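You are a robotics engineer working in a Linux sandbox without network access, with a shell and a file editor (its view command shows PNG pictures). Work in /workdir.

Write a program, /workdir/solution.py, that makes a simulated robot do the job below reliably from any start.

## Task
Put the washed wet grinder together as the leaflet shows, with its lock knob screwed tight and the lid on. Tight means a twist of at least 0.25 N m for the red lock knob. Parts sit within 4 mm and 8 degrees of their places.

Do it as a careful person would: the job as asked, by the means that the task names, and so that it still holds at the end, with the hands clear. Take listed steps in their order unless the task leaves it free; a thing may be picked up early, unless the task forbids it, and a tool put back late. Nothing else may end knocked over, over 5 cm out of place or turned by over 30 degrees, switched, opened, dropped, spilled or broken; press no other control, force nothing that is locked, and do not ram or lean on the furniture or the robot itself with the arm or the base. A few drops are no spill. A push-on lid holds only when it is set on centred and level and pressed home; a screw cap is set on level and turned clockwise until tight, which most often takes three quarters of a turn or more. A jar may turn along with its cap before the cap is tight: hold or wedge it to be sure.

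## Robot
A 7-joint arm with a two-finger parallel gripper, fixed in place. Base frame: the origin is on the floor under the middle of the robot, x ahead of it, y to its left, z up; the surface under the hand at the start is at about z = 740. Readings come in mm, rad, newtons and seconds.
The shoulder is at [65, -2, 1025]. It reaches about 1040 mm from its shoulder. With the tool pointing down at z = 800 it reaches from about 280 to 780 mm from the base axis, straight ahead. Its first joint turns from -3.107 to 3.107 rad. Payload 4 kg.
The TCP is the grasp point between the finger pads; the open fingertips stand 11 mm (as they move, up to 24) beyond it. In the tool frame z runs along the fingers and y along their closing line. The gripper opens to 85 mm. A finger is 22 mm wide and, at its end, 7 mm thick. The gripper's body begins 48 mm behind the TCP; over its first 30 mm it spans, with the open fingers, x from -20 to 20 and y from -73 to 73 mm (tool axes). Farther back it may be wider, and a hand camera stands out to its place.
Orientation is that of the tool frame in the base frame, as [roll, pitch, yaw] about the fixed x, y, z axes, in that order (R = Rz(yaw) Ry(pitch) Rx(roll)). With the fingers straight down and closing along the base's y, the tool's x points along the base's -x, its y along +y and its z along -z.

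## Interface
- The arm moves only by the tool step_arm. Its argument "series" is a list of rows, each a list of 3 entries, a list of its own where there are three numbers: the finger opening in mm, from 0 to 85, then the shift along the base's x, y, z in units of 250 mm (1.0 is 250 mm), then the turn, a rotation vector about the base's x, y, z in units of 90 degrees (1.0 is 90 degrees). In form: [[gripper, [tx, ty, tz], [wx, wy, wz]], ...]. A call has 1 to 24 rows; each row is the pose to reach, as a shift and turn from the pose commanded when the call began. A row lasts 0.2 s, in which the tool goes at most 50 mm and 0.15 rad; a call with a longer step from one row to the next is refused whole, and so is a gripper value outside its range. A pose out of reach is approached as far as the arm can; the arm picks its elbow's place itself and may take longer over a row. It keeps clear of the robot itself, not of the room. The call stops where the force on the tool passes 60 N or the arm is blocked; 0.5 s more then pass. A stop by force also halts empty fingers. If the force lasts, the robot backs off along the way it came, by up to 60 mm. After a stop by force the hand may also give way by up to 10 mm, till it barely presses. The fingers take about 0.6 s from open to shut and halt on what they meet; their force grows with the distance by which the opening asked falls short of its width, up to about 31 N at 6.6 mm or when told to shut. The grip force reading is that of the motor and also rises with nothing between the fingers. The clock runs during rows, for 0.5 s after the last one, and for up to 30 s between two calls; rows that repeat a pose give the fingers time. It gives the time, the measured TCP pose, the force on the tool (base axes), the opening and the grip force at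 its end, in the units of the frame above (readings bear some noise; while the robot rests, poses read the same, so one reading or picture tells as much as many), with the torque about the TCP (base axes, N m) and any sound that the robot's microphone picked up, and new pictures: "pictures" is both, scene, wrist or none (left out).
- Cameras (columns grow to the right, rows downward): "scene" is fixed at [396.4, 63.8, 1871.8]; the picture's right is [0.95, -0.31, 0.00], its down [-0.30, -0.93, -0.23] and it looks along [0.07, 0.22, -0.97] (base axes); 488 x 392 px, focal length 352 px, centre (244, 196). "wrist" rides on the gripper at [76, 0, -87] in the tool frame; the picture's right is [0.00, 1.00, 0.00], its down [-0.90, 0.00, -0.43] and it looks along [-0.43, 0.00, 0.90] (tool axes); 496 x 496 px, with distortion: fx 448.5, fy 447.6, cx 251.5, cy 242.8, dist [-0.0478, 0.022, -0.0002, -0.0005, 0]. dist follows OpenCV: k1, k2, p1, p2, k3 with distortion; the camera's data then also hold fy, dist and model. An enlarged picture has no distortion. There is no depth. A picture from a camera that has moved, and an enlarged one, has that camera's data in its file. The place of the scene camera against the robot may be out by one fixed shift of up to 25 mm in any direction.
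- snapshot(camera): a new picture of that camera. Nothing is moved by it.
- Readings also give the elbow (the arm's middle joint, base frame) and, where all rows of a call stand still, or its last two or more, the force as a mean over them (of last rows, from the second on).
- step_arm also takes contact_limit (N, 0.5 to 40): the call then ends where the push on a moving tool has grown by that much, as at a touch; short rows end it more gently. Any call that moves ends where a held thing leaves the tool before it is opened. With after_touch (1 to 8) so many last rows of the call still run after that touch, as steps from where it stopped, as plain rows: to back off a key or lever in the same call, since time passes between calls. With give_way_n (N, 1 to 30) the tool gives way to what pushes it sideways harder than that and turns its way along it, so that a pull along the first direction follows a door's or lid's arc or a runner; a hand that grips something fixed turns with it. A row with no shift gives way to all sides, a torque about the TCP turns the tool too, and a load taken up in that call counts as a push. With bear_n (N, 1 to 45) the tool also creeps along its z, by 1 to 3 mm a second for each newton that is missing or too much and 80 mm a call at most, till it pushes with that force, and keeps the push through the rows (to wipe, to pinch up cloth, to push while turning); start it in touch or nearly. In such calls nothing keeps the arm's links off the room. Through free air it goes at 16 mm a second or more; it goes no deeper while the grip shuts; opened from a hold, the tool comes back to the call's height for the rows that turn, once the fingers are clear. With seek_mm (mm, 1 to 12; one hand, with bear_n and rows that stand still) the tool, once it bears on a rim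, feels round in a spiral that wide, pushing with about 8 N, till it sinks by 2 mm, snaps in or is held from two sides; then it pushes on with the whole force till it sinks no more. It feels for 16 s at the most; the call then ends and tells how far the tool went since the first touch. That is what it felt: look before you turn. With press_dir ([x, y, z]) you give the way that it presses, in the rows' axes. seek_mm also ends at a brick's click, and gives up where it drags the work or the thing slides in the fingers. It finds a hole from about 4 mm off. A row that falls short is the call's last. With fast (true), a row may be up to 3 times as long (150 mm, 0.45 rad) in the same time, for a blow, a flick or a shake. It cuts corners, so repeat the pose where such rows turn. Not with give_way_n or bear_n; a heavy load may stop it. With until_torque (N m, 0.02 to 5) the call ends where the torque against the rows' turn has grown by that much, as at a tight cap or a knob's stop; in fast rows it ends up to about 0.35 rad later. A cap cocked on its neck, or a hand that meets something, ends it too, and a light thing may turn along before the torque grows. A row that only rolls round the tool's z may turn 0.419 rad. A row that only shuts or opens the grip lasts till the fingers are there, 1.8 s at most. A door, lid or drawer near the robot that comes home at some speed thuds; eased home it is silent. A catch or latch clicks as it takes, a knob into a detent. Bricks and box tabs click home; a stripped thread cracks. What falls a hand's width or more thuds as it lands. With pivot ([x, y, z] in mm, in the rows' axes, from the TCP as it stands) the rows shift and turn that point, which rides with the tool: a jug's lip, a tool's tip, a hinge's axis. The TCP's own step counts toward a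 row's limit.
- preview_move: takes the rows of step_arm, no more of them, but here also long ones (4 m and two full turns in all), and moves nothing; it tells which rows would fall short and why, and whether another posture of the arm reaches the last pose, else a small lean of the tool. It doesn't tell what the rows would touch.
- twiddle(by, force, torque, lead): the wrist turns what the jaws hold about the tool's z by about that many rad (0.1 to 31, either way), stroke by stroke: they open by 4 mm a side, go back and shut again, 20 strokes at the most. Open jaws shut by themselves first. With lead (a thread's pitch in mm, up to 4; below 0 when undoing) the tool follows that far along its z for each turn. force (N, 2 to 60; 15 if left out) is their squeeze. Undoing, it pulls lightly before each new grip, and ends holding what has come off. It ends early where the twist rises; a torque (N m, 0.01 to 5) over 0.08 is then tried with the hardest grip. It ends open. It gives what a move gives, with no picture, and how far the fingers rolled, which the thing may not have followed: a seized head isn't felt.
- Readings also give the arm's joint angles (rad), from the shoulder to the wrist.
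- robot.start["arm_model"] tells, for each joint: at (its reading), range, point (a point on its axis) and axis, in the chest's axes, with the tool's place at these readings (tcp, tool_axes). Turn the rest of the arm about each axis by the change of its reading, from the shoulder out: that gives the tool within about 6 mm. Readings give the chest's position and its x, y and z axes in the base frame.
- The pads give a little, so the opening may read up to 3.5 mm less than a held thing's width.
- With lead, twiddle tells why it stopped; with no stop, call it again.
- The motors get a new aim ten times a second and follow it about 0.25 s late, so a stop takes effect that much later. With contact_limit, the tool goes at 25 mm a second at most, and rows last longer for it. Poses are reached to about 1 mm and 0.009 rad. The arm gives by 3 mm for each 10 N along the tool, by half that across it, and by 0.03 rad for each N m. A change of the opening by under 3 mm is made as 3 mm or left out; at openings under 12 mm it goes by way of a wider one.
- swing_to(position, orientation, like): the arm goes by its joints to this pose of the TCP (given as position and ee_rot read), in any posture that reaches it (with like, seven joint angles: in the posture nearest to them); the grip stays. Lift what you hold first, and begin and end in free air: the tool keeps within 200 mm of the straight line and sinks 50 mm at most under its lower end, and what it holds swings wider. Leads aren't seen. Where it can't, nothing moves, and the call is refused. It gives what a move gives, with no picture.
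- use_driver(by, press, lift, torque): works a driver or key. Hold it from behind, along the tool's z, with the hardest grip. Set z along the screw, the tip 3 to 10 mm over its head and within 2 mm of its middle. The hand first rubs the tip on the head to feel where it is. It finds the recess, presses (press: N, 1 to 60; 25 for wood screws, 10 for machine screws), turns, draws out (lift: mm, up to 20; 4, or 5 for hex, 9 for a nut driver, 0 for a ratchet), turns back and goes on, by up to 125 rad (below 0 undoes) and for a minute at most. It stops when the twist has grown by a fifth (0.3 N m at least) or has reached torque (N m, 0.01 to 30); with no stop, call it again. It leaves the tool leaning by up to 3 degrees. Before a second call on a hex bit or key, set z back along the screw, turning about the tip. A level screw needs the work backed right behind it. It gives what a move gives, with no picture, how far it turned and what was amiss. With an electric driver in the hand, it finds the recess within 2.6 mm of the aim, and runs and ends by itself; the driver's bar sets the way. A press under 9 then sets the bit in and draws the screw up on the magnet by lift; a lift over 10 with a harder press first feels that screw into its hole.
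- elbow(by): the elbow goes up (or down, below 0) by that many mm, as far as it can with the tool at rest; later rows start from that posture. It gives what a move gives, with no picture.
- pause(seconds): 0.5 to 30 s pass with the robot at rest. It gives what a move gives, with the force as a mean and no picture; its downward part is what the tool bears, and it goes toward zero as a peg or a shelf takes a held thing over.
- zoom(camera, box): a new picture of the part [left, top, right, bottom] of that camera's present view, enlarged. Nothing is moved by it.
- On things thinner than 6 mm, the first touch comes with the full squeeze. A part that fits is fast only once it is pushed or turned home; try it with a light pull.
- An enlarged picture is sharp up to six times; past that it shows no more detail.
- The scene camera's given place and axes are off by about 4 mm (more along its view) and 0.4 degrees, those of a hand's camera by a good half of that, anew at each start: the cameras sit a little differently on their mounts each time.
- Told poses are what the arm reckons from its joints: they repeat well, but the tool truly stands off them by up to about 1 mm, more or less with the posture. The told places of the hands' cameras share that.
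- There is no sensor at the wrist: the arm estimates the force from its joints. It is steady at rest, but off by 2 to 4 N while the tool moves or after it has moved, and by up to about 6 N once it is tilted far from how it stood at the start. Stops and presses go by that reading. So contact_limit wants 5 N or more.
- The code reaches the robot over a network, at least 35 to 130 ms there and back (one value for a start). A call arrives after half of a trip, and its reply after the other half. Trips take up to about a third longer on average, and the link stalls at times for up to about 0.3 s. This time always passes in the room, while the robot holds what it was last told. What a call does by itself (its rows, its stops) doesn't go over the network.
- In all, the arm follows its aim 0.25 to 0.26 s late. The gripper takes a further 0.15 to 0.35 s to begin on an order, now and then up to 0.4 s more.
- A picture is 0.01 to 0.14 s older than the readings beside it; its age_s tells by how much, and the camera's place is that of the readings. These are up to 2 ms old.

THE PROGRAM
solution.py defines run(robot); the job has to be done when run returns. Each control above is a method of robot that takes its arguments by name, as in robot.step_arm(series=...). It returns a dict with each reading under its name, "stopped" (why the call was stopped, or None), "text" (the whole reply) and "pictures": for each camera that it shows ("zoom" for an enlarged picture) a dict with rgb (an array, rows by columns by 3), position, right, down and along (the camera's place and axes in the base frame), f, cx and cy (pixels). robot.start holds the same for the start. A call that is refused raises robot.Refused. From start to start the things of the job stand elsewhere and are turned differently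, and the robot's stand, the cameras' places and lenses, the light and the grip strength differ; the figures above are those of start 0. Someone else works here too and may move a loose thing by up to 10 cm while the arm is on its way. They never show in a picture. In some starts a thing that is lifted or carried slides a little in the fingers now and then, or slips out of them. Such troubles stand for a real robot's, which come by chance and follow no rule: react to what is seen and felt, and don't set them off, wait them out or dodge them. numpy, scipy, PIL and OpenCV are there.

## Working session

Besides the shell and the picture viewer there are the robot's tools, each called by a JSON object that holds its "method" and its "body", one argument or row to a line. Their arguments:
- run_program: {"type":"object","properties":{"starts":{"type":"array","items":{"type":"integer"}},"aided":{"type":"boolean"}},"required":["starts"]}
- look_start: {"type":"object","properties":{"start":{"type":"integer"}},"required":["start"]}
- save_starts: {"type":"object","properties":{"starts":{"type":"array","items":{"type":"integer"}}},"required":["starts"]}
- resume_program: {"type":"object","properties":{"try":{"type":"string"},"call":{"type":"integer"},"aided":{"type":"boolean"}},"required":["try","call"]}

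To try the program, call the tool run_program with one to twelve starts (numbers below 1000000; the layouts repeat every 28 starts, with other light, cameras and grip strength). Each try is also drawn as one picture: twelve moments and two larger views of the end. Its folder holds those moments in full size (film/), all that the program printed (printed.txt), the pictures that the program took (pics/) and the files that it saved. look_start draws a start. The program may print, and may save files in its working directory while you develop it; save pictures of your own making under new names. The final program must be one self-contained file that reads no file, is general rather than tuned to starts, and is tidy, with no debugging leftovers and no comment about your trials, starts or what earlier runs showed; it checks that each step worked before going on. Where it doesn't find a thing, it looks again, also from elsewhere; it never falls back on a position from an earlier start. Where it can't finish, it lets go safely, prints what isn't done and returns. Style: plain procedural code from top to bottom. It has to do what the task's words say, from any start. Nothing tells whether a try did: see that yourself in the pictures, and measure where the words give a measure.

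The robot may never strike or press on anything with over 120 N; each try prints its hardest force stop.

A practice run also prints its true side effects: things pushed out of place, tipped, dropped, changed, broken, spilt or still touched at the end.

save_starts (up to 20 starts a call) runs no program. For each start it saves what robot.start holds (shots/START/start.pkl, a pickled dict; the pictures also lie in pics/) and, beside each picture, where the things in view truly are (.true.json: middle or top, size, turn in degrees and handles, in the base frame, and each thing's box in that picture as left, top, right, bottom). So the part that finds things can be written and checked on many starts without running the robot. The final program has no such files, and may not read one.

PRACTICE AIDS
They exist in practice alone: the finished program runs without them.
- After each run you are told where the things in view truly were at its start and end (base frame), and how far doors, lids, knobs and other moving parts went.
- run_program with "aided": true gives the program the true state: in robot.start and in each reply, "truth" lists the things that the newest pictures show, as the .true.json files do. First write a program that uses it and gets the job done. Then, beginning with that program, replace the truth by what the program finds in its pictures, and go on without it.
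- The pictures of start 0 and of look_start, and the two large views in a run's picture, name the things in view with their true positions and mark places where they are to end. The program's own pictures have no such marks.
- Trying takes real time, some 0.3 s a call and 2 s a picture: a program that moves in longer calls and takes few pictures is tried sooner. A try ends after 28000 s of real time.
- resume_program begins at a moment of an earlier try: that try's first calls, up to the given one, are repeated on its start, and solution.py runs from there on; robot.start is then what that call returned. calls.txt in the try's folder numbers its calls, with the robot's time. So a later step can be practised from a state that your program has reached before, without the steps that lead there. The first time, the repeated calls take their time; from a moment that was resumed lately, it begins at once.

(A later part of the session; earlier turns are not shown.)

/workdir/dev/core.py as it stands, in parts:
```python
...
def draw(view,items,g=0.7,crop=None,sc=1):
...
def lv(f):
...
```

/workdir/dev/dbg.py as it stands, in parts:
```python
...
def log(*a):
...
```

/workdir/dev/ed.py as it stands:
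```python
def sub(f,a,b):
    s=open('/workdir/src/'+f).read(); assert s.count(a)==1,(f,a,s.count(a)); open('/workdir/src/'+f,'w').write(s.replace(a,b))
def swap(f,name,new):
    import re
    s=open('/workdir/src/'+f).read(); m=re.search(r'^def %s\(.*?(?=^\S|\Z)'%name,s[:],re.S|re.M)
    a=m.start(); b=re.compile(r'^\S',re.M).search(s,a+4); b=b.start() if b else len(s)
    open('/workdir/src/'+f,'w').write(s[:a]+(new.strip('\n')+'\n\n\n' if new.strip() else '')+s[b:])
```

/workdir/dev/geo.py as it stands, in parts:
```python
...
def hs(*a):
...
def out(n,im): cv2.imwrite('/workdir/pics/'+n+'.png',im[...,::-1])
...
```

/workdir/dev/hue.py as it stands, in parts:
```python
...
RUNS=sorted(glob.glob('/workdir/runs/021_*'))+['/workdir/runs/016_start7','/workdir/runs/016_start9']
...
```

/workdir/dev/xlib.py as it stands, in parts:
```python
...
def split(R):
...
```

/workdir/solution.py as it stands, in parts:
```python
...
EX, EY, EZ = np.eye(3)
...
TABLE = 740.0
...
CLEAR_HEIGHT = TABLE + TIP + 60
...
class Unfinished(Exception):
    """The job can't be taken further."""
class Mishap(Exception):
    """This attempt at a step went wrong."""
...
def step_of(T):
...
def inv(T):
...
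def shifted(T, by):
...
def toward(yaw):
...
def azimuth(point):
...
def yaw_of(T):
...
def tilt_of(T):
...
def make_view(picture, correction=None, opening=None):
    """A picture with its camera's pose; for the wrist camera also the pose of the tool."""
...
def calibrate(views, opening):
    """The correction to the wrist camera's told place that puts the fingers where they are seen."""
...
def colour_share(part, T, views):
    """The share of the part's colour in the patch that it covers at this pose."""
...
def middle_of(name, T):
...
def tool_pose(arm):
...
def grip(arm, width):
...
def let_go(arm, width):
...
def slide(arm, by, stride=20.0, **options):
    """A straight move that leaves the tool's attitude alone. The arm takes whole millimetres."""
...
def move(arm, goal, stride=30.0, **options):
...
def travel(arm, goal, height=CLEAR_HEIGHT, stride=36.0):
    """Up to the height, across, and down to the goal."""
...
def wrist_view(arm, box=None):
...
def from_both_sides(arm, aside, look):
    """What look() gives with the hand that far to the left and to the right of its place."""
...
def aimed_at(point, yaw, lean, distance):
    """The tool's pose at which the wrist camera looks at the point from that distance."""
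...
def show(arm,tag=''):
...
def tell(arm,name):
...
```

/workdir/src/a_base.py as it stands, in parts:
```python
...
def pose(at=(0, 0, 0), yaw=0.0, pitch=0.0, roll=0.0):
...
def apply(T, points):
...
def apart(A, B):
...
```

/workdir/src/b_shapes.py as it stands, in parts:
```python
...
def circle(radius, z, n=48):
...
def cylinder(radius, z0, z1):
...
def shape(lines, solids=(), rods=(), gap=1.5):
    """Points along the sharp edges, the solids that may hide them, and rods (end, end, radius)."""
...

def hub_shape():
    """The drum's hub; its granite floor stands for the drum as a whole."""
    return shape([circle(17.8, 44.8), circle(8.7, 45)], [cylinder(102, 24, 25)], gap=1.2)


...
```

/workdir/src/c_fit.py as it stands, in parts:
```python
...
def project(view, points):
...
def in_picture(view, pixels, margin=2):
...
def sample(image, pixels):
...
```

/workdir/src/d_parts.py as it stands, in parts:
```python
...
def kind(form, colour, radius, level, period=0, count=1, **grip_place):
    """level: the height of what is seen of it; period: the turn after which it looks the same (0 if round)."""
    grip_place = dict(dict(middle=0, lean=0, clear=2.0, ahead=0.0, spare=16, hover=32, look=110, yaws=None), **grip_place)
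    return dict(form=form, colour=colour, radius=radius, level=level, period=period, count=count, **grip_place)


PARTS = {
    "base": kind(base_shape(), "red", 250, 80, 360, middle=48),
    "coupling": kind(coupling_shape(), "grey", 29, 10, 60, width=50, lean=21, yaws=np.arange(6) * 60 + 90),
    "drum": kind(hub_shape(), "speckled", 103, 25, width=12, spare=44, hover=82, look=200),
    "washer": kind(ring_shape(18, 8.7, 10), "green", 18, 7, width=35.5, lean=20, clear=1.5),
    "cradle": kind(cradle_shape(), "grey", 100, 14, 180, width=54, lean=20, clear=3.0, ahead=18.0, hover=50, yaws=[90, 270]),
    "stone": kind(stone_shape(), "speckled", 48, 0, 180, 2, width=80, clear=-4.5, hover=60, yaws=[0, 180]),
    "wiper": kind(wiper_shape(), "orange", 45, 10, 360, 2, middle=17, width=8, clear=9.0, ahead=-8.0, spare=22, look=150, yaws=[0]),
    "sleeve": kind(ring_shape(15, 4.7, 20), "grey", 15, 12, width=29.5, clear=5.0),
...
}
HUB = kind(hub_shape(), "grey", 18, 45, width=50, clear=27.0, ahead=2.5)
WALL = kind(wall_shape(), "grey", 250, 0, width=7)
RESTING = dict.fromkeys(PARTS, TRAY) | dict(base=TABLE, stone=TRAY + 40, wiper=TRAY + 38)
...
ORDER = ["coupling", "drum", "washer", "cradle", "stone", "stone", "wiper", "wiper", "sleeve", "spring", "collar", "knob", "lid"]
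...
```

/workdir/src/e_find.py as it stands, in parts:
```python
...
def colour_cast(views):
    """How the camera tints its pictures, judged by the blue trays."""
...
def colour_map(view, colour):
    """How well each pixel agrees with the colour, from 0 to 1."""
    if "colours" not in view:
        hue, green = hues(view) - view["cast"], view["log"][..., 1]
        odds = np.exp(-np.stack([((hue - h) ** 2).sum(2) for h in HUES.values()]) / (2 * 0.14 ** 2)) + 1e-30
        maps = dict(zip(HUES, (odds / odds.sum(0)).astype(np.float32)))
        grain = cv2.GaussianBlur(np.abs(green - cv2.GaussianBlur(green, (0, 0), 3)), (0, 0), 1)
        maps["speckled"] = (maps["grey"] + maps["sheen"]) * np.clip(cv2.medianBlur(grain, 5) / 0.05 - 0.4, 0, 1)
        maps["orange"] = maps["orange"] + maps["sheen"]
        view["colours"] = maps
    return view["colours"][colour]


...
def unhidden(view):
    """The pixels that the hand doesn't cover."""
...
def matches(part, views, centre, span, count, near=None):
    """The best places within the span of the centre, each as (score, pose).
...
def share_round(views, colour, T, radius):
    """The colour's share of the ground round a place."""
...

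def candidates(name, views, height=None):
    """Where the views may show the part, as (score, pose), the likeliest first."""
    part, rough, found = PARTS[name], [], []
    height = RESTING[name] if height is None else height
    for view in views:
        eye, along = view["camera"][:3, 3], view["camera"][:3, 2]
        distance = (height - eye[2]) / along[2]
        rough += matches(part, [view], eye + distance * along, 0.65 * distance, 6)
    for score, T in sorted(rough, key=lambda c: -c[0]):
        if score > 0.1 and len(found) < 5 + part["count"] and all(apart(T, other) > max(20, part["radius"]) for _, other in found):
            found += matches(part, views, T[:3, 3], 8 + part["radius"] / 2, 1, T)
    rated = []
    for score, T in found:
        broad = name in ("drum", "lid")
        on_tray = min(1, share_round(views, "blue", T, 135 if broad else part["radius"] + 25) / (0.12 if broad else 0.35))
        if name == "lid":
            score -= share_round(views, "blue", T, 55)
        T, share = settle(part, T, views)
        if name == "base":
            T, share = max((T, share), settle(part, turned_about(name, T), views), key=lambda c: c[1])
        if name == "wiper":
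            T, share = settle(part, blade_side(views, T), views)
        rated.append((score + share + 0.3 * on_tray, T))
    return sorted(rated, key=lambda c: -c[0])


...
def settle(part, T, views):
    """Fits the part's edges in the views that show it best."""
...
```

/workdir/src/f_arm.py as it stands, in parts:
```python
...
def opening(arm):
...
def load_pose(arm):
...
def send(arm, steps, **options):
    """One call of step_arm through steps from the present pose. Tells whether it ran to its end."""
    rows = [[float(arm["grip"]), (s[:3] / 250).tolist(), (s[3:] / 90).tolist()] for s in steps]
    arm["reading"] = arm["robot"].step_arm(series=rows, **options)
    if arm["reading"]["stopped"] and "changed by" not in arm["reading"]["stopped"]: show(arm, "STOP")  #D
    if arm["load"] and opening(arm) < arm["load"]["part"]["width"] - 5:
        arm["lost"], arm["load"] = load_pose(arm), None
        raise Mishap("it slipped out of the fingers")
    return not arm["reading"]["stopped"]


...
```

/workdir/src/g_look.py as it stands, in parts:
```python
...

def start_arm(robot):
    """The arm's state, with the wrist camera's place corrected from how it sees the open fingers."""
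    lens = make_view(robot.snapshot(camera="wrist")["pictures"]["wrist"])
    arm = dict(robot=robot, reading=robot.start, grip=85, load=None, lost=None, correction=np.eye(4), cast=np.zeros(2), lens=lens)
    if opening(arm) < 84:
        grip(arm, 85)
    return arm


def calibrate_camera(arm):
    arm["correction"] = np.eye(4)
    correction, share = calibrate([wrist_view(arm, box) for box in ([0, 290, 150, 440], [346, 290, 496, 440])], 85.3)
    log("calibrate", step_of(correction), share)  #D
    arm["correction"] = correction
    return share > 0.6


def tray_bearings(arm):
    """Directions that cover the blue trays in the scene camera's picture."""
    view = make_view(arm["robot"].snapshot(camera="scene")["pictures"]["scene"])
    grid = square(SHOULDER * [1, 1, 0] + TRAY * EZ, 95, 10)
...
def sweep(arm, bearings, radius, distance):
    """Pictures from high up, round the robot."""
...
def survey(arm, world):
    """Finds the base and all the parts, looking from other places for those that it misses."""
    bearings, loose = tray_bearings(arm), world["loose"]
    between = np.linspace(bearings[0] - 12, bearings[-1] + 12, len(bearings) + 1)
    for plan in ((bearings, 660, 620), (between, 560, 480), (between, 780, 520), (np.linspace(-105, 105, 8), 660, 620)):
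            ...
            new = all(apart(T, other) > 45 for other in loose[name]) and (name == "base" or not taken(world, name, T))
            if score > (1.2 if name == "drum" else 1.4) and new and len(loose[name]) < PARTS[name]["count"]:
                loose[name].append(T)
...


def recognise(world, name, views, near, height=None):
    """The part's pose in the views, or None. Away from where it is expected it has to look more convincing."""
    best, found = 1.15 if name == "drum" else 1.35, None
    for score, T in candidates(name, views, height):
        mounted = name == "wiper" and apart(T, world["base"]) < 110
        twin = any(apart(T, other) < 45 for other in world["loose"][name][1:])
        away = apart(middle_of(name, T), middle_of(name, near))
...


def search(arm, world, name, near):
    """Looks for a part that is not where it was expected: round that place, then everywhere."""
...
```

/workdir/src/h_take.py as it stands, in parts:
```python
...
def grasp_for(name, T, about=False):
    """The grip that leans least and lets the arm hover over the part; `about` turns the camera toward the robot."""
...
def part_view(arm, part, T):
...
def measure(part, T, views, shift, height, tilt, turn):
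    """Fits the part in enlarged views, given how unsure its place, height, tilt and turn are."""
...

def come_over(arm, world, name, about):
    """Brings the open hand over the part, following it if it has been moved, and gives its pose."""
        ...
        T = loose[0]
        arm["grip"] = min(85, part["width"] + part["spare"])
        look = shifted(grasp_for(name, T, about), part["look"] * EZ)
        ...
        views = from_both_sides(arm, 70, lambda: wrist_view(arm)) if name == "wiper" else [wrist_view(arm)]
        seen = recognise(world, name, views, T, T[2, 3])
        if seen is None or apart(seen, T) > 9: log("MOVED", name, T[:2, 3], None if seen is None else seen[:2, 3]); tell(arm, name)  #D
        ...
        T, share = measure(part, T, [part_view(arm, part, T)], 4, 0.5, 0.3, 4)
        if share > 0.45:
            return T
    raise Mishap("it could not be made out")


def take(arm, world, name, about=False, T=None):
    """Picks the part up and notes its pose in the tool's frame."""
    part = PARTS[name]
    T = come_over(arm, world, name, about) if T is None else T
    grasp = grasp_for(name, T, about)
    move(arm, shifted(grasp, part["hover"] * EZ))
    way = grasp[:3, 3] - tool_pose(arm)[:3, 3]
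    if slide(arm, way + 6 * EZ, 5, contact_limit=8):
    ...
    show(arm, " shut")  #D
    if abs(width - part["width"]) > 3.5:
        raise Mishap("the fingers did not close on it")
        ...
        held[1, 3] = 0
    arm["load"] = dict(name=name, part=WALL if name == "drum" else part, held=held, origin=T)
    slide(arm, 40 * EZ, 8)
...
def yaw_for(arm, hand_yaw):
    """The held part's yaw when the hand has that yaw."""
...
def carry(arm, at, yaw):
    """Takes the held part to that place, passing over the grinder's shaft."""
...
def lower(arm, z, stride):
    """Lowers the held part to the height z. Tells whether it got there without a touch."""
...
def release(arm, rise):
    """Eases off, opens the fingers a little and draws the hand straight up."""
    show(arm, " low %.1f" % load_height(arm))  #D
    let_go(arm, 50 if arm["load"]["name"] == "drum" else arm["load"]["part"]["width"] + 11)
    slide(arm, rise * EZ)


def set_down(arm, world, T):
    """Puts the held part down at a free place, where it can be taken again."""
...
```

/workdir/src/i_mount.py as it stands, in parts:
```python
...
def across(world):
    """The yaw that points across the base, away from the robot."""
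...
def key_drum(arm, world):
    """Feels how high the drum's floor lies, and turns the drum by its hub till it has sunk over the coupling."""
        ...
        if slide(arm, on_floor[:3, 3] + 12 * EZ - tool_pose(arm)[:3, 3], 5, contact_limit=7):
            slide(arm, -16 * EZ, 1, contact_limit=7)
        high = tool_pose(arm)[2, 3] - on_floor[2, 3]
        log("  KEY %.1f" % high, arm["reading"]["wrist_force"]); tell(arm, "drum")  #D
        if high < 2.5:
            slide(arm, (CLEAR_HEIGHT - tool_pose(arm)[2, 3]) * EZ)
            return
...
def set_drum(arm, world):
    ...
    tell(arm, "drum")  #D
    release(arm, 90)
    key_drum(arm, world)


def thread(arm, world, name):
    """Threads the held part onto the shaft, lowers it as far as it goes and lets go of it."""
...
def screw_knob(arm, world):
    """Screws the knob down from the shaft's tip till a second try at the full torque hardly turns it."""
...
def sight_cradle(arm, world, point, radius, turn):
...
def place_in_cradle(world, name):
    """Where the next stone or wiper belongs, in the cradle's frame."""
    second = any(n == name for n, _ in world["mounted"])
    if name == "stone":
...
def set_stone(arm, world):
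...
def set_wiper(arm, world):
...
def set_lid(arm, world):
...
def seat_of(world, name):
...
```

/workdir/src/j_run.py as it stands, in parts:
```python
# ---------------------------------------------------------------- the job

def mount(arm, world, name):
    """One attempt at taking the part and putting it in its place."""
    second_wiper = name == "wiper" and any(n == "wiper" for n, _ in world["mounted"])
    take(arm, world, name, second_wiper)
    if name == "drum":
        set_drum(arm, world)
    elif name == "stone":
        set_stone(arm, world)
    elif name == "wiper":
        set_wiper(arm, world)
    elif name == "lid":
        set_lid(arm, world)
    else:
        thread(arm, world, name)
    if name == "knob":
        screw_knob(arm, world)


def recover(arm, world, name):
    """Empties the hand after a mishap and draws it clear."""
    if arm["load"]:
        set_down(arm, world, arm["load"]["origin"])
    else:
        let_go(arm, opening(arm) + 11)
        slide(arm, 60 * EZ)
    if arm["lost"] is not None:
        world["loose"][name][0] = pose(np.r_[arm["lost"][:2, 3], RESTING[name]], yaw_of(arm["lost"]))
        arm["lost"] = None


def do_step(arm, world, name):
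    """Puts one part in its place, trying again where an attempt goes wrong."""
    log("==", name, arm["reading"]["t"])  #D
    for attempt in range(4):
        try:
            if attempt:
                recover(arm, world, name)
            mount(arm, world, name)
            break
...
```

View /workdir/pics/a.png

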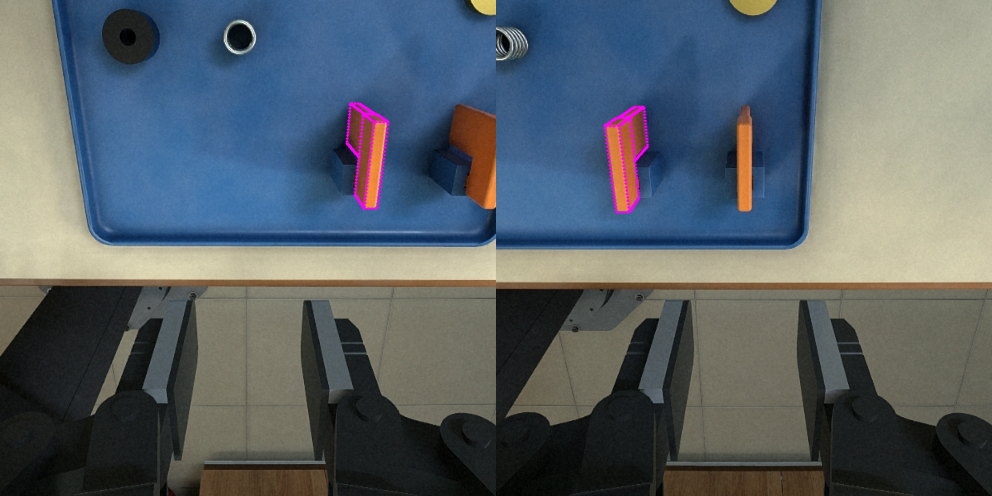

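```bash
cd /workdir/dev && cat > e30.py <<'E'
from ed import *
sub('e_find.py','''def candidates(name, views, height=None):
    """Where the views may show the part, as (score, pose), the likeliest first."""
    part, rough, found = PARTS[name], [], []
    height = RESTING[name] if height is None else height
''','''def candidates(name, views, near=None):
    """Where the views may show the part, as (score, pose), the likeliest first."""
    part, found = PARTS[name], []
    height, rough = (RESTING[name], []) if near is None else (near[2, 3], [(1.0, near)])
''')
sub('e_find.py','0.65 * distance, 6)','0.65 * distance, 8)')
sub('e_find.py','len(found) < 5 + part["count"]','len(found) < 4 + 3 * part["count"]')
sub('e_find.py','(maps["grey"] + maps["sheen"]) * np.clip','(1 - maps["blue"] - maps["green"] - maps["red"]) * np.clip')
sub('g_look.py','def recognise(world, name, views, near, height=None):','def recognise(world, name, views, near):')
sub('g_look.py','in candidates(name, views, height):','in candidates(name, views, near):')
sub('h_take.py','seen = recognise(world, name, views, T, T[2, 3])','seen = recognise(world, name, views, T)')
sub('d_parts.py','width=12, spare=44,','width=9, spare=47,')
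sub('d_parts.py','250, 0, width=7)','250, 0, width=5)')
sub('h_take.py','''    if abs(width - part["width"]) > 3.5:''','''    if abs(width - part["width"]) > (7 if name == "drum" else 3.5):''')
sub('f_arm.py','''    if arm["load"] and opening(arm) < arm["load"]["part"]["width"] - 5:
        arm["lost"], arm["load"] = load_pose(arm), None
''','''    if arm["load"] and ("left the tool" in str(arm["reading"]["stopped"]) or opening(arm) < arm["load"]["part"]["width"] - 4.5):
        arm["left"], arm["load"] = load_pose(arm), None
''')
sub('g_look.py','lost=None','left=None')
E
python e30.py; cat t11.py; python t11.py 2>&1 | tail -16
```

```text
from hue import *
import time
from multiprocessing import Pool
def one(d):
    V=[lv(d+'/v%03d'%k) for k in range(2,11)]; V=[v for v in V if v['camera'][2,3]>1330]
    c=colour_cast(V); V=[dict(v,cast=c) for v in V]
    s=d.split('start')[1].ljust(4)+'%d %5.2f,%5.2f '%(len(V),*c)
    for n in PARTS:
        k=PARTS[n]['count']; r=candidates(n,V); s+=n[:2]+' '+'/'.join('%.2f'%x[0] for x in r[k-1:k+1])+(str([round(yaw_of(x[1])) for x in r[:2]]) if n=='wiper' else '')+' '
    return s
for s in Pool(2).map(one,[r for r in RUNS if r.split('start')[1] in ('1','104','105','111','17','108')]): print(s)
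1   5 -0.03, 0.03 ba 1.80/1.77 co 1.91/1.41 dr 1.74/1.02 wa 1.89 cr 1.99/0.99 st 1.84/1.27 wi 1.77/0.90[44, 45] sl 1.96/1.46 sp 1.77/1.13 co 1.87/1.09 kn 1.79/0.77 li 1.80/0.91 
104 5 -0.02, 0.03 ba 1.76 co 1.83/1.29 dr 1.62/0.87 wa 1.89 cr 1.82/0.92 st 1.88/1.31 wi 1.84/0.95[-179, 1] sl 1.95/1.40 sp 1.50/1.21 co 1.87/0.69 kn 1.57/0.75 li 1.85/0.84 
105 6  0.04,-0.06 ba 1.71/1.68 co 1.83/1.17 dr 1.64/0.97 wa 1.92 cr 1.79/0.92 st 1.81/1.16 wi 1.70/0.89[-46, -45] sl 1.93/1.36 sp 1.67/1.27 co 1.96/0.73 kn 1.55/0.82 li 2.00/0.89 
108 5 -0.05,-0.01 ba 1.81/1.79 co 1.97/1.38 dr 1.74/0.93 wa 1.90/0.75 cr 1.94/1.02 st 1.92/1.17 wi 1.91/0.96[42, 42] sl 1.98/1.45 sp 1.68/1.25 co 1.92/0.92 kn 1.80/1.05 li 1.74/1.11 
111 6  0.13,-0.11 ba 1.76 co 1.79/1.27 dr 1.24/1.03 wa 1.60 cr 1.66/1.02 st 1.58/1.11 wi 1.78/1.36[45, 46] sl 1.98/1.39 sp 1.47/1.09 co 1.58/1.16 kn 1.64/0.74 li 1.79/1.00 
17  5  0.03,-0.01 ba 1.77/1.42 co 1.91/1.27 dr 1.74/1.06 wa 1.91/0.55 cr 1.90/1.00 st 1.98/1.22 wi 1.92/1.53[0, 0] sl 2.02/1.50 sp 1.75/1.12 co 1.71/0.50 kn 1.76/0.87 li 1.81/1.01 
```

```bash
cd /workdir/dev && cat > t13.py <<'E'
from core import *
d='../runs/021_start111'
V=[lv(d+'/v%03d'%k) for k in range(2,11)]; V=[v for v in V if v['camera'][2,3]>1330]
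c=colour_cast(V); V=[dict(v,cast=c) for v in V]
s,T=candidates('drum',V)[0]; print(s,T[:3,3])
part=PARTS['drum']
m=matches(part,V,T[:3,3],20,1,T)[0]; print(m[0],m[1][:3,3],settle(part,m[1],V)[1],share_round(V,'blue',T,135))
v=min(V,key=lambda v:np.linalg.norm(project(v,T[:3,3])-v['centre']))
g=lambda m:np.repeat((m*255).astype(np.uint8)[...,None],3,2)
out('a',hs(draw(v,[(part['form'],T)],1),g(colour_map(v,'speckled'))))
E
python t13.py
```

```text
1.243838 [ 70.22 524.78 744.04]
0.3572423458099365 [ 70.22 524.78 744.04] 0.5859283 0.13909045
```

View /workdir/pics/a.png

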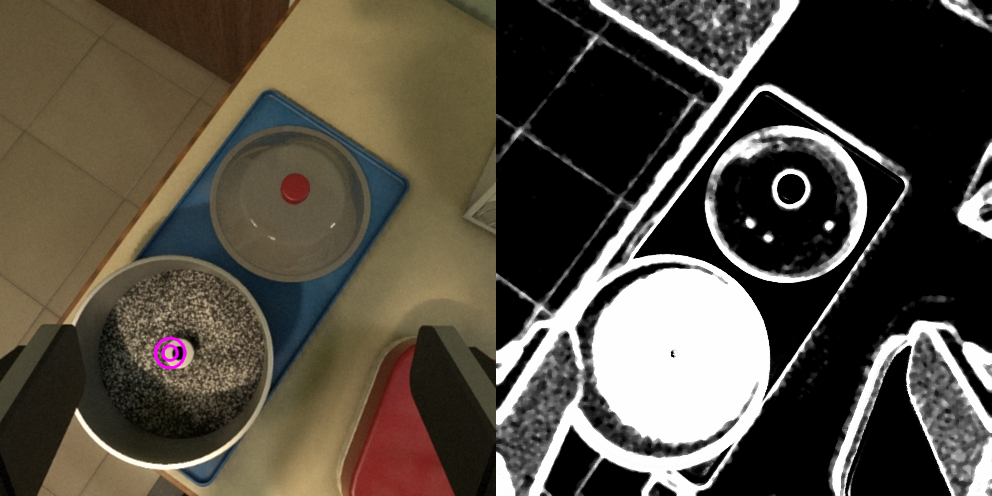

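```bash
cd /workdir/dev && cat > e31.py <<'E'
from ed import *
swap('b_shapes.py','hub_shape','''
def drum_shape():
    """The drum from above: its hub and rim, and its granite floor."""
    return shape([circle(17.8, 44.8), circle(8.7, 45), circle(103.3, 125, 180), circle(106.7, 124.5, 180)], [cylinder(102, 24, 25)], gap=1.2)
''')
sub('d_parts.py','"drum": kind(hub_shape()','"drum": kind(drum_shape()')
sub('d_parts.py','HUB = kind(hub_shape(), "grey", 18, 45, width=50, clear=27.0, ahead=2.5)','HUB = dict(width=50, clear=27.0, ahead=2.5)  # the drum, as it is turned on the shaft')
sub('e_find.py','(1 - maps["blue"] - maps["green"] - maps["red"]) * np.clip','(maps["grey"] + maps["sheen"]) * np.clip')
E
python e31.py; cat > t14.py <<'E'
from hue import *
from multiprocessing import Pool
import re
def one(d):
    V=[lv(d+'/v%03d'%k) for k in range(2,11)]; V=[v for v in V if v['camera'][2,3]>1330]
    c=colour_cast(V); V=[dict(v,cast=c) for v in V]
    r=candidates('drum',V)
    m=re.search(r'== drum.*?fit (\d+) \[(.*?)\]',open(d+'/log.txt').read(),re.S); P=np.array(m.group(2).split(),float)
    v=dict(lv(d+'/v%03d'%(int(m.group(1))-1)),cast=c); q=candidates('drum',[v],pose(P))
    return d.split('start')[1],[round(float(x[0]),2) for x in r[:2]],round(apart(r[0][1],pose(P)),1),[round(float(x[0]),2) for x in q[:2]],round(apart(q[0][1],pose(P)),1)
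for s in Pool(2).map(one,RUNS): print(*s)
E
python t14.py
```

```text
multiprocessing.pool.RemoteTraceback: 
"""
Traceback (most recent call last):
  File "/workdir/dev/t14.py", line 8, in one
    m=re.search(r'== drum.*?fit (\d+) \[(.*?)\]',open(d+'/log.txt').read(),re.S); P=np.array(m.group(2).split(),float)
                                                                                             ^^^^^^^
AttributeError: 'NoneType' object has no attribute 'group'
"""

The above exception was the direct cause of the following exception:

Traceback (most recent call last):
  File "/workdir/dev/t14.py", line 11, in <module>
    for s in Pool(2).map(one,RUNS): print(*s)
             ~~~~~~~~~~~^^^^^^^^^^
AttributeError: 'NoneType' object has no attribute 'group'
```

```bash
cd /workdir/dev && sed -i "s/; P=np.array(m.group(2).split(),float)/\n    if not m: return d.split('start')[1],[round(float(x[0]),2) for x in r[:2]]\n    P=np.array(m.group(2).split(),float)/" t14.py && python t14.py 2>&1 | tail -14
```

```text
1 [1.34, 0.93] 2.3 [1.18] 1.0
104 [1.36, 0.8] 1.4 [1.21] 0.8
105 [1.37, 0.85] 3.9 [1.12] 0.8
106 [1.32, 0.96] 3.0 [1.09] 0.2
107 [1.43, 0.98] 1.2 [1.13] 0.6
108 [1.47, 0.92] 2.0 [1.16] 0.6
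109 [1.27, 0.93] 0.4 [1.07] 2.6
11 [1.42, 0.97] 0.7 [0.99] 2.7
110 [1.41, 0.88] 0.4 [1.1] 0.1
111 [1.21, 0.91]
17 [1.46, 0.87] 0.8 [1.27] 0.6
2 [1.46, 0.88] 0.6 [1.18] 0.3
7 [1.25, 1.0] 1.3 [0.99] 0.8
9 [1.33, 0.85] 2.3 [1.08] 0.7
```

```bash
cd /workdir/dev && cat > t15.py <<'E'
from hue import *
import re
rows=[]
for d in RUNS[:6]:
    m=re.search(r'== drum.*?fit (\d+) \[(.*?)\]',open(d+'/log.txt').read(),re.S)
    if not m: continue
    T=pose(np.array(m.group(2).split(),float)); v=lv(d+'/v%03d'%(int(m.group(1))-1))
    V=[lv(d+'/v%03d'%k) for k in range(2,11)]; V=[v for v in V if v['camera'][2,3]>1330]
    w=min(V,key=lambda v:np.linalg.norm(project(v,T[:3,3])-v['centre']))
    o=[]
    for view in (v,w):
        rs=np.arange(98,114,0.5); P=np.array([circle(r,125,180) for r in rs]); u=project(view,apply(T,P)); ok=in_picture(view,u).all(0)&(sample(unhidden(view),u)>0.9).all(0)
        g=sample(view['log'][...,1],u)[:,ok].mean(1); dg=np.gradient(g)
        o.append((round(view['camera'][2,3]),ok.sum(),rs[dg.argmax()],round(dg.max(),2),rs[dg.argmin()],round(dg.min(),2)))
    print(d[-6:],o)
out('a',draw(v,[(PARTS['drum']['form'],T)],1))
E
python t15.py 2>&1 | sed 's/np.[a-z0-9]*//g'
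```

```text
start1 [(1104, (122), (103.5), (0.21), (108.5), (-0.1)), (1354, (181), (102.0), (0.14), (107.0), (-0.08))]
art104 [(1102, (141), (104.0), (0.22), (109.0), (-0.13)), (1351, (171), (102.5), (0.1), (108.5), (-0.1))]
art105 [(1103, (142), (103.5), (0.19), (108.5), (-0.09)), (1353, (181), (102.5), (0.08), (109.0), (-0.07))]
art106 [(1105, (141), (104.0), (0.34), (108.5), (-0.14)), (1355, (181), (103.5), (0.2), (109.0), (-0.15))]
art107 [(1100, (143), (104.0), (0.24), (108.5), (-0.15)), (1351, (181), (103.5), (0.14), (108.5), (-0.2))]
art108 [(1100, (143), (104.0), (0.33), (108.0), (-0.12)), (1351, (166), (103.0), (0.15), (108.0), (-0.08))]
```

View /workdir/pics/a.png

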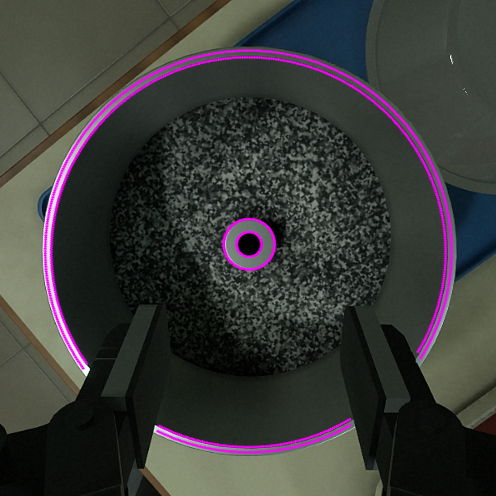

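```bash
cd /workdir/dev && sed -i 's/circle(103.3, 125, 180), circle(106.7, 124.5, 180)\]/circle(103.6, 125, 180), circle(108.6, 125, 180)]/' ../src/b_shapes.py && python t14.py 2>&1 | tail -14
```

```text
1 [1.72, 0.93] 2.4 [1.46] 0.9
104 [1.74, 0.78] 1.3 [1.56] 0.7
105 [1.74, 0.84] 1.9 [1.46] 0.9
106 [1.67, 0.97] 0.2 [1.42] 0.2
107 [1.75, 0.97] 1.2 [1.45] 0.5
108 [1.72, 0.91] 2.2 [1.44] 0.6
109 [1.64, 0.98] 0.6 [1.53] 0.2
11 [1.76, 0.95] 0.1 [1.47] 0.3
110 [1.74, 0.87] 0.6 [1.48] 0.1
111 [1.6, 0.91]
17 [1.74, 0.86] 1.1 [1.55] 0.7
2 [1.72, 0.88] 0.7 [1.48] 0.4
7 [1.6, 1.0] 1.2 [1.35] 0.7
9 [1.67, 0.84] 2.1 [1.46] 0.6
```

```bash
cd /workdir/dev && cat > e32.py <<'E'
from ed import *
sub('g_look.py','if score > (1.2 if name == "drum" else 1.4) and new','if score > 1.4 and new')
swap('g_look.py','calibrate_camera','''
def calibrate_camera(arm):
    """Corrects the wrist camera's told place by how it sees the open fingers, trying another background if need be."""
    for _ in range(3):
        correction, share = calibrate([wrist_view(arm, box) for box in ([0, 290, 150, 440], [346, 290, 496, 440])], 85.3)
        log("calibrate", step_of(correction), share)  #D
        if share > 0.5:
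            arm["correction"] = correction
            return
        slide(arm, (60, -60, 20))
''')
swap('g_look.py','start_arm','''
def start_arm(robot):
    """The arm's state. "load" is the part in the hand, and "left" the pose at which a part last left it."""
    lens = make_view(robot.snapshot(camera="wrist")["pictures"]["wrist"])
    return dict(robot=robot, reading=robot.start, grip=85, load=None, left=None, lens=lens, correction=np.eye(4), cast=np.zeros(2))
''')
swap('g_look.py','search','''
def look_round(arm, world, name, near):
    """Looks for a part round a place, from two sides. Gives its pose or None."""
    arm["grip"] = 85
    facing, views = azimuth(near[:3, 3]), []
    for aside in (-70, 70):
        target = near[:3, 3] * [1, 1, 0] + TABLE * EZ + aside * toward(facing + 90)
        travel(arm, aimed_at(target, facing, 25, 620 if name == "base" else 450))
        views.append(wrist_view(arm))
    return recognise(world, name, views, near)


def search(arm, world, name, near):
    """Looks for a part that is not where it was expected: round that place, then everywhere."""
    log("SEARCH", name, near[:3, 3])  #D
    near = pose(np.r_[near[:2, 3], RESTING[name]], yaw_of(near))
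    T = look_round(arm, world, name, near)
    for radius in (560, 760):
        if T is None:
            T = recognise(world, name, sweep(arm, np.arange(-60, 61, 24) + azimuth(world["base"][:3, 3]), radius, 520), near)
    if T is None:
        raise Unfinished("the %s was not found" % name)
    return T
''')
sub('h_take.py','''    let_go(arm, 50 if arm["load"]["name"] == "drum" else arm["load"]["part"]["width"] + 11)
''','''    arm["left"] = load_pose(arm)
    let_go(arm, 50 if arm["load"]["name"] == "drum" else arm["load"]["part"]["width"] + 11)
''')
sub('h_take.py','"""Eases off, opens the fingers a little and draws the hand straight up."""','"""Opens the fingers a little and draws the hand straight up."""')
swap('h_take.py','set_down','''
def set_down(arm, world):
    """Puts the held part back where it was taken from."""
    name, T = arm["load"]["name"], arm["load"]["origin"]
    yaw = yaw_of(T) if name in ("drum", "cradle", "stone", "wiper") else yaw_for(arm, azimuth(T[:3, 3]))
    carry(arm, T[:3, 3] + 45 * EZ, yaw)
    if lower(arm, T[2, 3] + 6, 5):
        lower(arm, T[2, 3] - 5, 1)
    release(arm, PARTS[name]["hover"] + 10)
''')
sub('h_take.py','def take(arm, world, name, about=False, T=None):\n    """Picks the part up and notes its pose in the tool\'s frame."""','def take(arm, world, name, T=None):\n    """Picks the part up, from the pose T if that is known, and notes its pose in the tool\'s frame."""')
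sub('h_take.py','''    part = PARTS[name]
    T = come_over(arm, world, name, about) if T is None else T
    grasp = grasp_for(name, T, about)
    move(arm, shifted(grasp, part["hover"] * EZ))
''','''    part, about = PARTS[name], name == "wiper" and is_second(world, name)
    if T is None:
        T = come_over(arm, world, name, about)
    else:
        arm["grip"] = min(85, part["width"] + 11)
        travel(arm, shifted(grasp_for(name, T, about), 100 * EZ))
    grasp = grasp_for(name, T, about)
    move(arm, shifted(grasp, part["hover"] * EZ), contact_limit=10 if tool_pose(arm)[2, 3] > grasp[2, 3] + 90 else None)
''')
sub('h_take.py','''    move(arm, shifted(grasp, part["hover"] * EZ), contact_limit=10 if tool_pose(arm)[2, 3] > grasp[2, 3] + 90 else None)
''','''    move(arm, shifted(grasp, max(part["hover"], tool_pose(arm)[2, 3] - grasp[2, 3] - 5) * EZ))
''')
sub('h_take.py','held=held, origin=T)','held=held, origin=world["loose"][name][0])')
sub('h_take.py','''        if share > 0.45:
            return T
''','''        if share > 0.45:
            loose[0] = T
            return T
''')
sub('h_take.py','def come_over(','''def is_second(world, name):
    """Whether the first of the two stones or wipers is in already."""
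    return any(n == name for n, _ in world["mounted"])


def come_over(''')
sub('i_mount.py','second = any(n == name for n, _ in world["mounted"])','second = is_second(world, name)')
sub('i_mount.py','''    release(arm, 90)
    key_drum(arm, world)
''','''    release(arm, 90)
''')
sub('i_mount.py','''        if high < 2.5:
''','''        if high < -3.5:
            raise Mishap("its floor was not felt")
        if high < 2.5:
''')
sub('i_mount.py','slide(arm, -16 * EZ, 1, contact_limit=7)','slide(arm, -18 * EZ, 1, contact_limit=7)')
swap('i_mount.py','inspect','''
def sight_seat(arm, world, name):
    """Looks at the part's seat from both sides of the hand's place. Gives the part's pose there, or None."""
    part, seat = PARTS[name], seat_of(world, name)
    arm["grip"] = 85
    views = from_both_sides(arm, 45, lambda: part_view(arm, part, seat))
    turn = 30 if name == "knob" else 6
    T, share = measure(part, seat, views, 2, 2, 3, turn)
    other, other_share = measure(part, seat, views, 5, 14, 5, turn)
    if other_share > share + 0.12:
        T, share = other, other_share
    log("CHECK", name, "share %.2f" % share, np.round(step_of(inv(seat) @ T), 1), "colour %.2f" % colour_share(part, T, views))  #D
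    return T if share > part["plain"] and colour_share(part, T, views) > 0.25 else None


def sits_right(world, name, T):
    """Whether T is the part's place. The drum and the knob sink further when they are turned."""
    if T is None:
        return False
    off = T[:3, 3] - seat_of(world, name)[:3, 3]
    return np.hypot(*off[:2]) < 4.5 and abs(off[2]) < (10 if name in ("drum", "knob") else 4.5) and tilt_of(T) < 8


def inspect(arm, world, name, from_here):
    """The part's pose at its seat, or None. Where it doesn't seem to sit right, a look from elsewhere decides."""
    T = sight_seat(arm, world, name) if from_here else None
    if not sits_right(world, name, T):
        middle = seat_of(world, name)[:3, 3] + PARTS[name]["level"] * EZ
        travel(arm, aimed_at(middle, across(world), 20, max(240, CLEAR_HEIGHT + 70 - middle[2])))
        again = sight_seat(arm, world, name)
        T = T if again is None else again
    return T
''')
sub('d_parts.py','middle=0, lean=0,','middle=0, plain=0.45, lean=0,')
sub('d_parts.py','360, 2, middle=17,','360, 2, middle=17, plain=0.25,')
open('/workdir/src/j_run.py','w').write('''# ---------------------------------------------------------------- the job

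def put_in(arm, world, name, stuck):
    """Takes the part, from the pose `stuck` if it has stayed short of its seat, and puts it in its place."""
    if not arm["load"]:
        take(arm, world, name, stuck)
    if name == "drum":
        set_drum(arm, world)
    elif name == "stone":
        set_stone(arm, world)
    elif name == "wiper":
        set_wiper(arm, world)
    elif name == "lid":
        set_lid(arm, world)
    else:
        thread(arm, world, name)


def follow_base(arm, world):
    """Looks whether the grinder has been moved."""
    T = look_round(arm, world, "base", world["base"])
    log("BASE", None if T is None else step_of(inv(world["base"]) @ T))  #D
    if T is not None and apart(T, world["base"]) > 7:
        moved = T @ inv(world["base"])
        world["base"], world["cradle"] = T, moved @ world["cradle"]
        world["mounted"] = [(name, moved @ seat) for name, seat in world["mounted"]]


def recover(arm, world, name):
    """Frees the hand after a mishap and notes where to look for the part. Gives its pose if it lies at its seat."""
    if arm["load"]:
        set_down(arm, world)
        follow_base(arm, world)
    else:
        let_go(arm, opening(arm) + 11)
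        slide(arm, 60 * EZ)
    left, arm["left"] = arm["left"], None
    if left is None:
        return None
    world["loose"][name][0] = pose(np.r_[left[:2, 3], RESTING[name]], yaw_of(left))
    return inspect(arm, world, name, False) if apart(left, seat_of(world, name)) < 30 else None


def do_step(arm, world, name):
    """Puts one part in its place and checks it, trying again where an attempt goes wrong."""
    log("==", name, arm["reading"]["t"])  #D
    arm["left"] = T = None
    for attempt in range(1, 7):
        try:
            if attempt > 1 and not (arm["load"] and attempt % 2 == 0):
                T = recover(arm, world, name)
            if not sits_right(world, name, T):
                put_in(arm, world, name, T)
                T = inspect(arm, world, name, True)
            if not sits_right(world, name, T):
                raise Mishap("it is not seen in its place")
            if name == "drum":
                key_drum(arm, world)
            elif name == "knob":
                screw_knob(arm, world)
            break
        except Mishap as trouble:
            print("The %s, attempt %d: %s." % (name, attempt, trouble))
            show(arm, "MISHAP %s" % trouble); tell(arm, name)  #D
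            T = None
    else:
        raise Unfinished("the %s could not be put in" % name)
    world["mounted"].append((name, seat_of(world, name)))
    world["loose"][name].pop(0)
    if name == "cradle":
        world["cradle"] = T
    elif name == "stone":
        sight_cradle(arm, world, (0, 0, 17), 100, 6)
    tell(arm, name)  #D


def withdraw(arm, world):
    """Leaves the hand empty and clear of everything."""
    try:
        if arm["load"]:
            set_down(arm, world)
    except Mishap:
        if arm["load"]:
            lower(arm, TABLE, 3)
    let_go(arm, opening(arm) + 11)
    slide(arm, max(30, CLEAR_HEIGHT + 60 - tool_pose(arm)[2, 3]) * EZ)


def run(robot):
    arm = start_arm(robot)
    world = dict(loose={name: [] for name in PARTS}, mounted=[])
    try:
        grip(arm, 85)
        calibrate_camera(arm)
        survey(arm, world)
        for name in ORDER:
            do_step(arm, world, name)
        print("The grinder is put together, with its knob tight and its lid on.")
    except (Unfinished, Mishap, robot.Refused) as reason:
        print("Stopped: %s. Not done: %s." % (reason, ", ".join(ORDER[len(world["mounted"]):])))
        log("UNFINISHED", reason)  #D
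    withdraw(arm, world)
''')
E
python e32.py && cd .. && ./mk.sh && python -c "
import ast;ast.parse(open('solution.py').read())" && grep -n "lost\|hub_shape" src/*.py
```

```text
(no output)
```

```bash
cd /workdir/dev && cat > e33.py <<'E'
from ed import *
sub('h_take.py','arm["grip"] = min(85, part["width"] + 11)','arm["grip"] = min(85, part["width"] + part["spare"])')
swap('j_run.py','recover','''
def recover(arm, world, name):
    """Frees the hand after a mishap and finds out where the part is. Gives its pose if that is at its seat."""
    if arm["load"]:
        set_down(arm, world)
        follow_base(arm, world)
        arm["left"] = None
    let_go(arm, opening(arm) + 11)
    slide(arm, 60 * EZ)
    if arm["left"] is None:
        return None
    T = inspect(arm, world, name, False) if apart(arm["left"], seat_of(world, name)) < 30 else None
    if T is None:
        world["loose"][name][0], arm["left"] = search(arm, world, name, arm["left"]), None
    return T
''')
sub('g_look.py','''        mounted = name == "wiper" and apart(T, world["base"]) < 110
''','''        mounted = name != "base" and (np.abs(apply(inv(middle_of("base", world["base"])), T[:3, 3])[:2]) < (180, 130)).all()
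''')
sub('h_take.py','''    arm["load"] = dict(name''','''    arm["left"] = None
    arm["load"] = dict(name''')
E
python e33.py && cd .. && ./mk.sh && python -c "
import ast;ast.parse(open('solution.py').read())"
```

```text
(no output)
```

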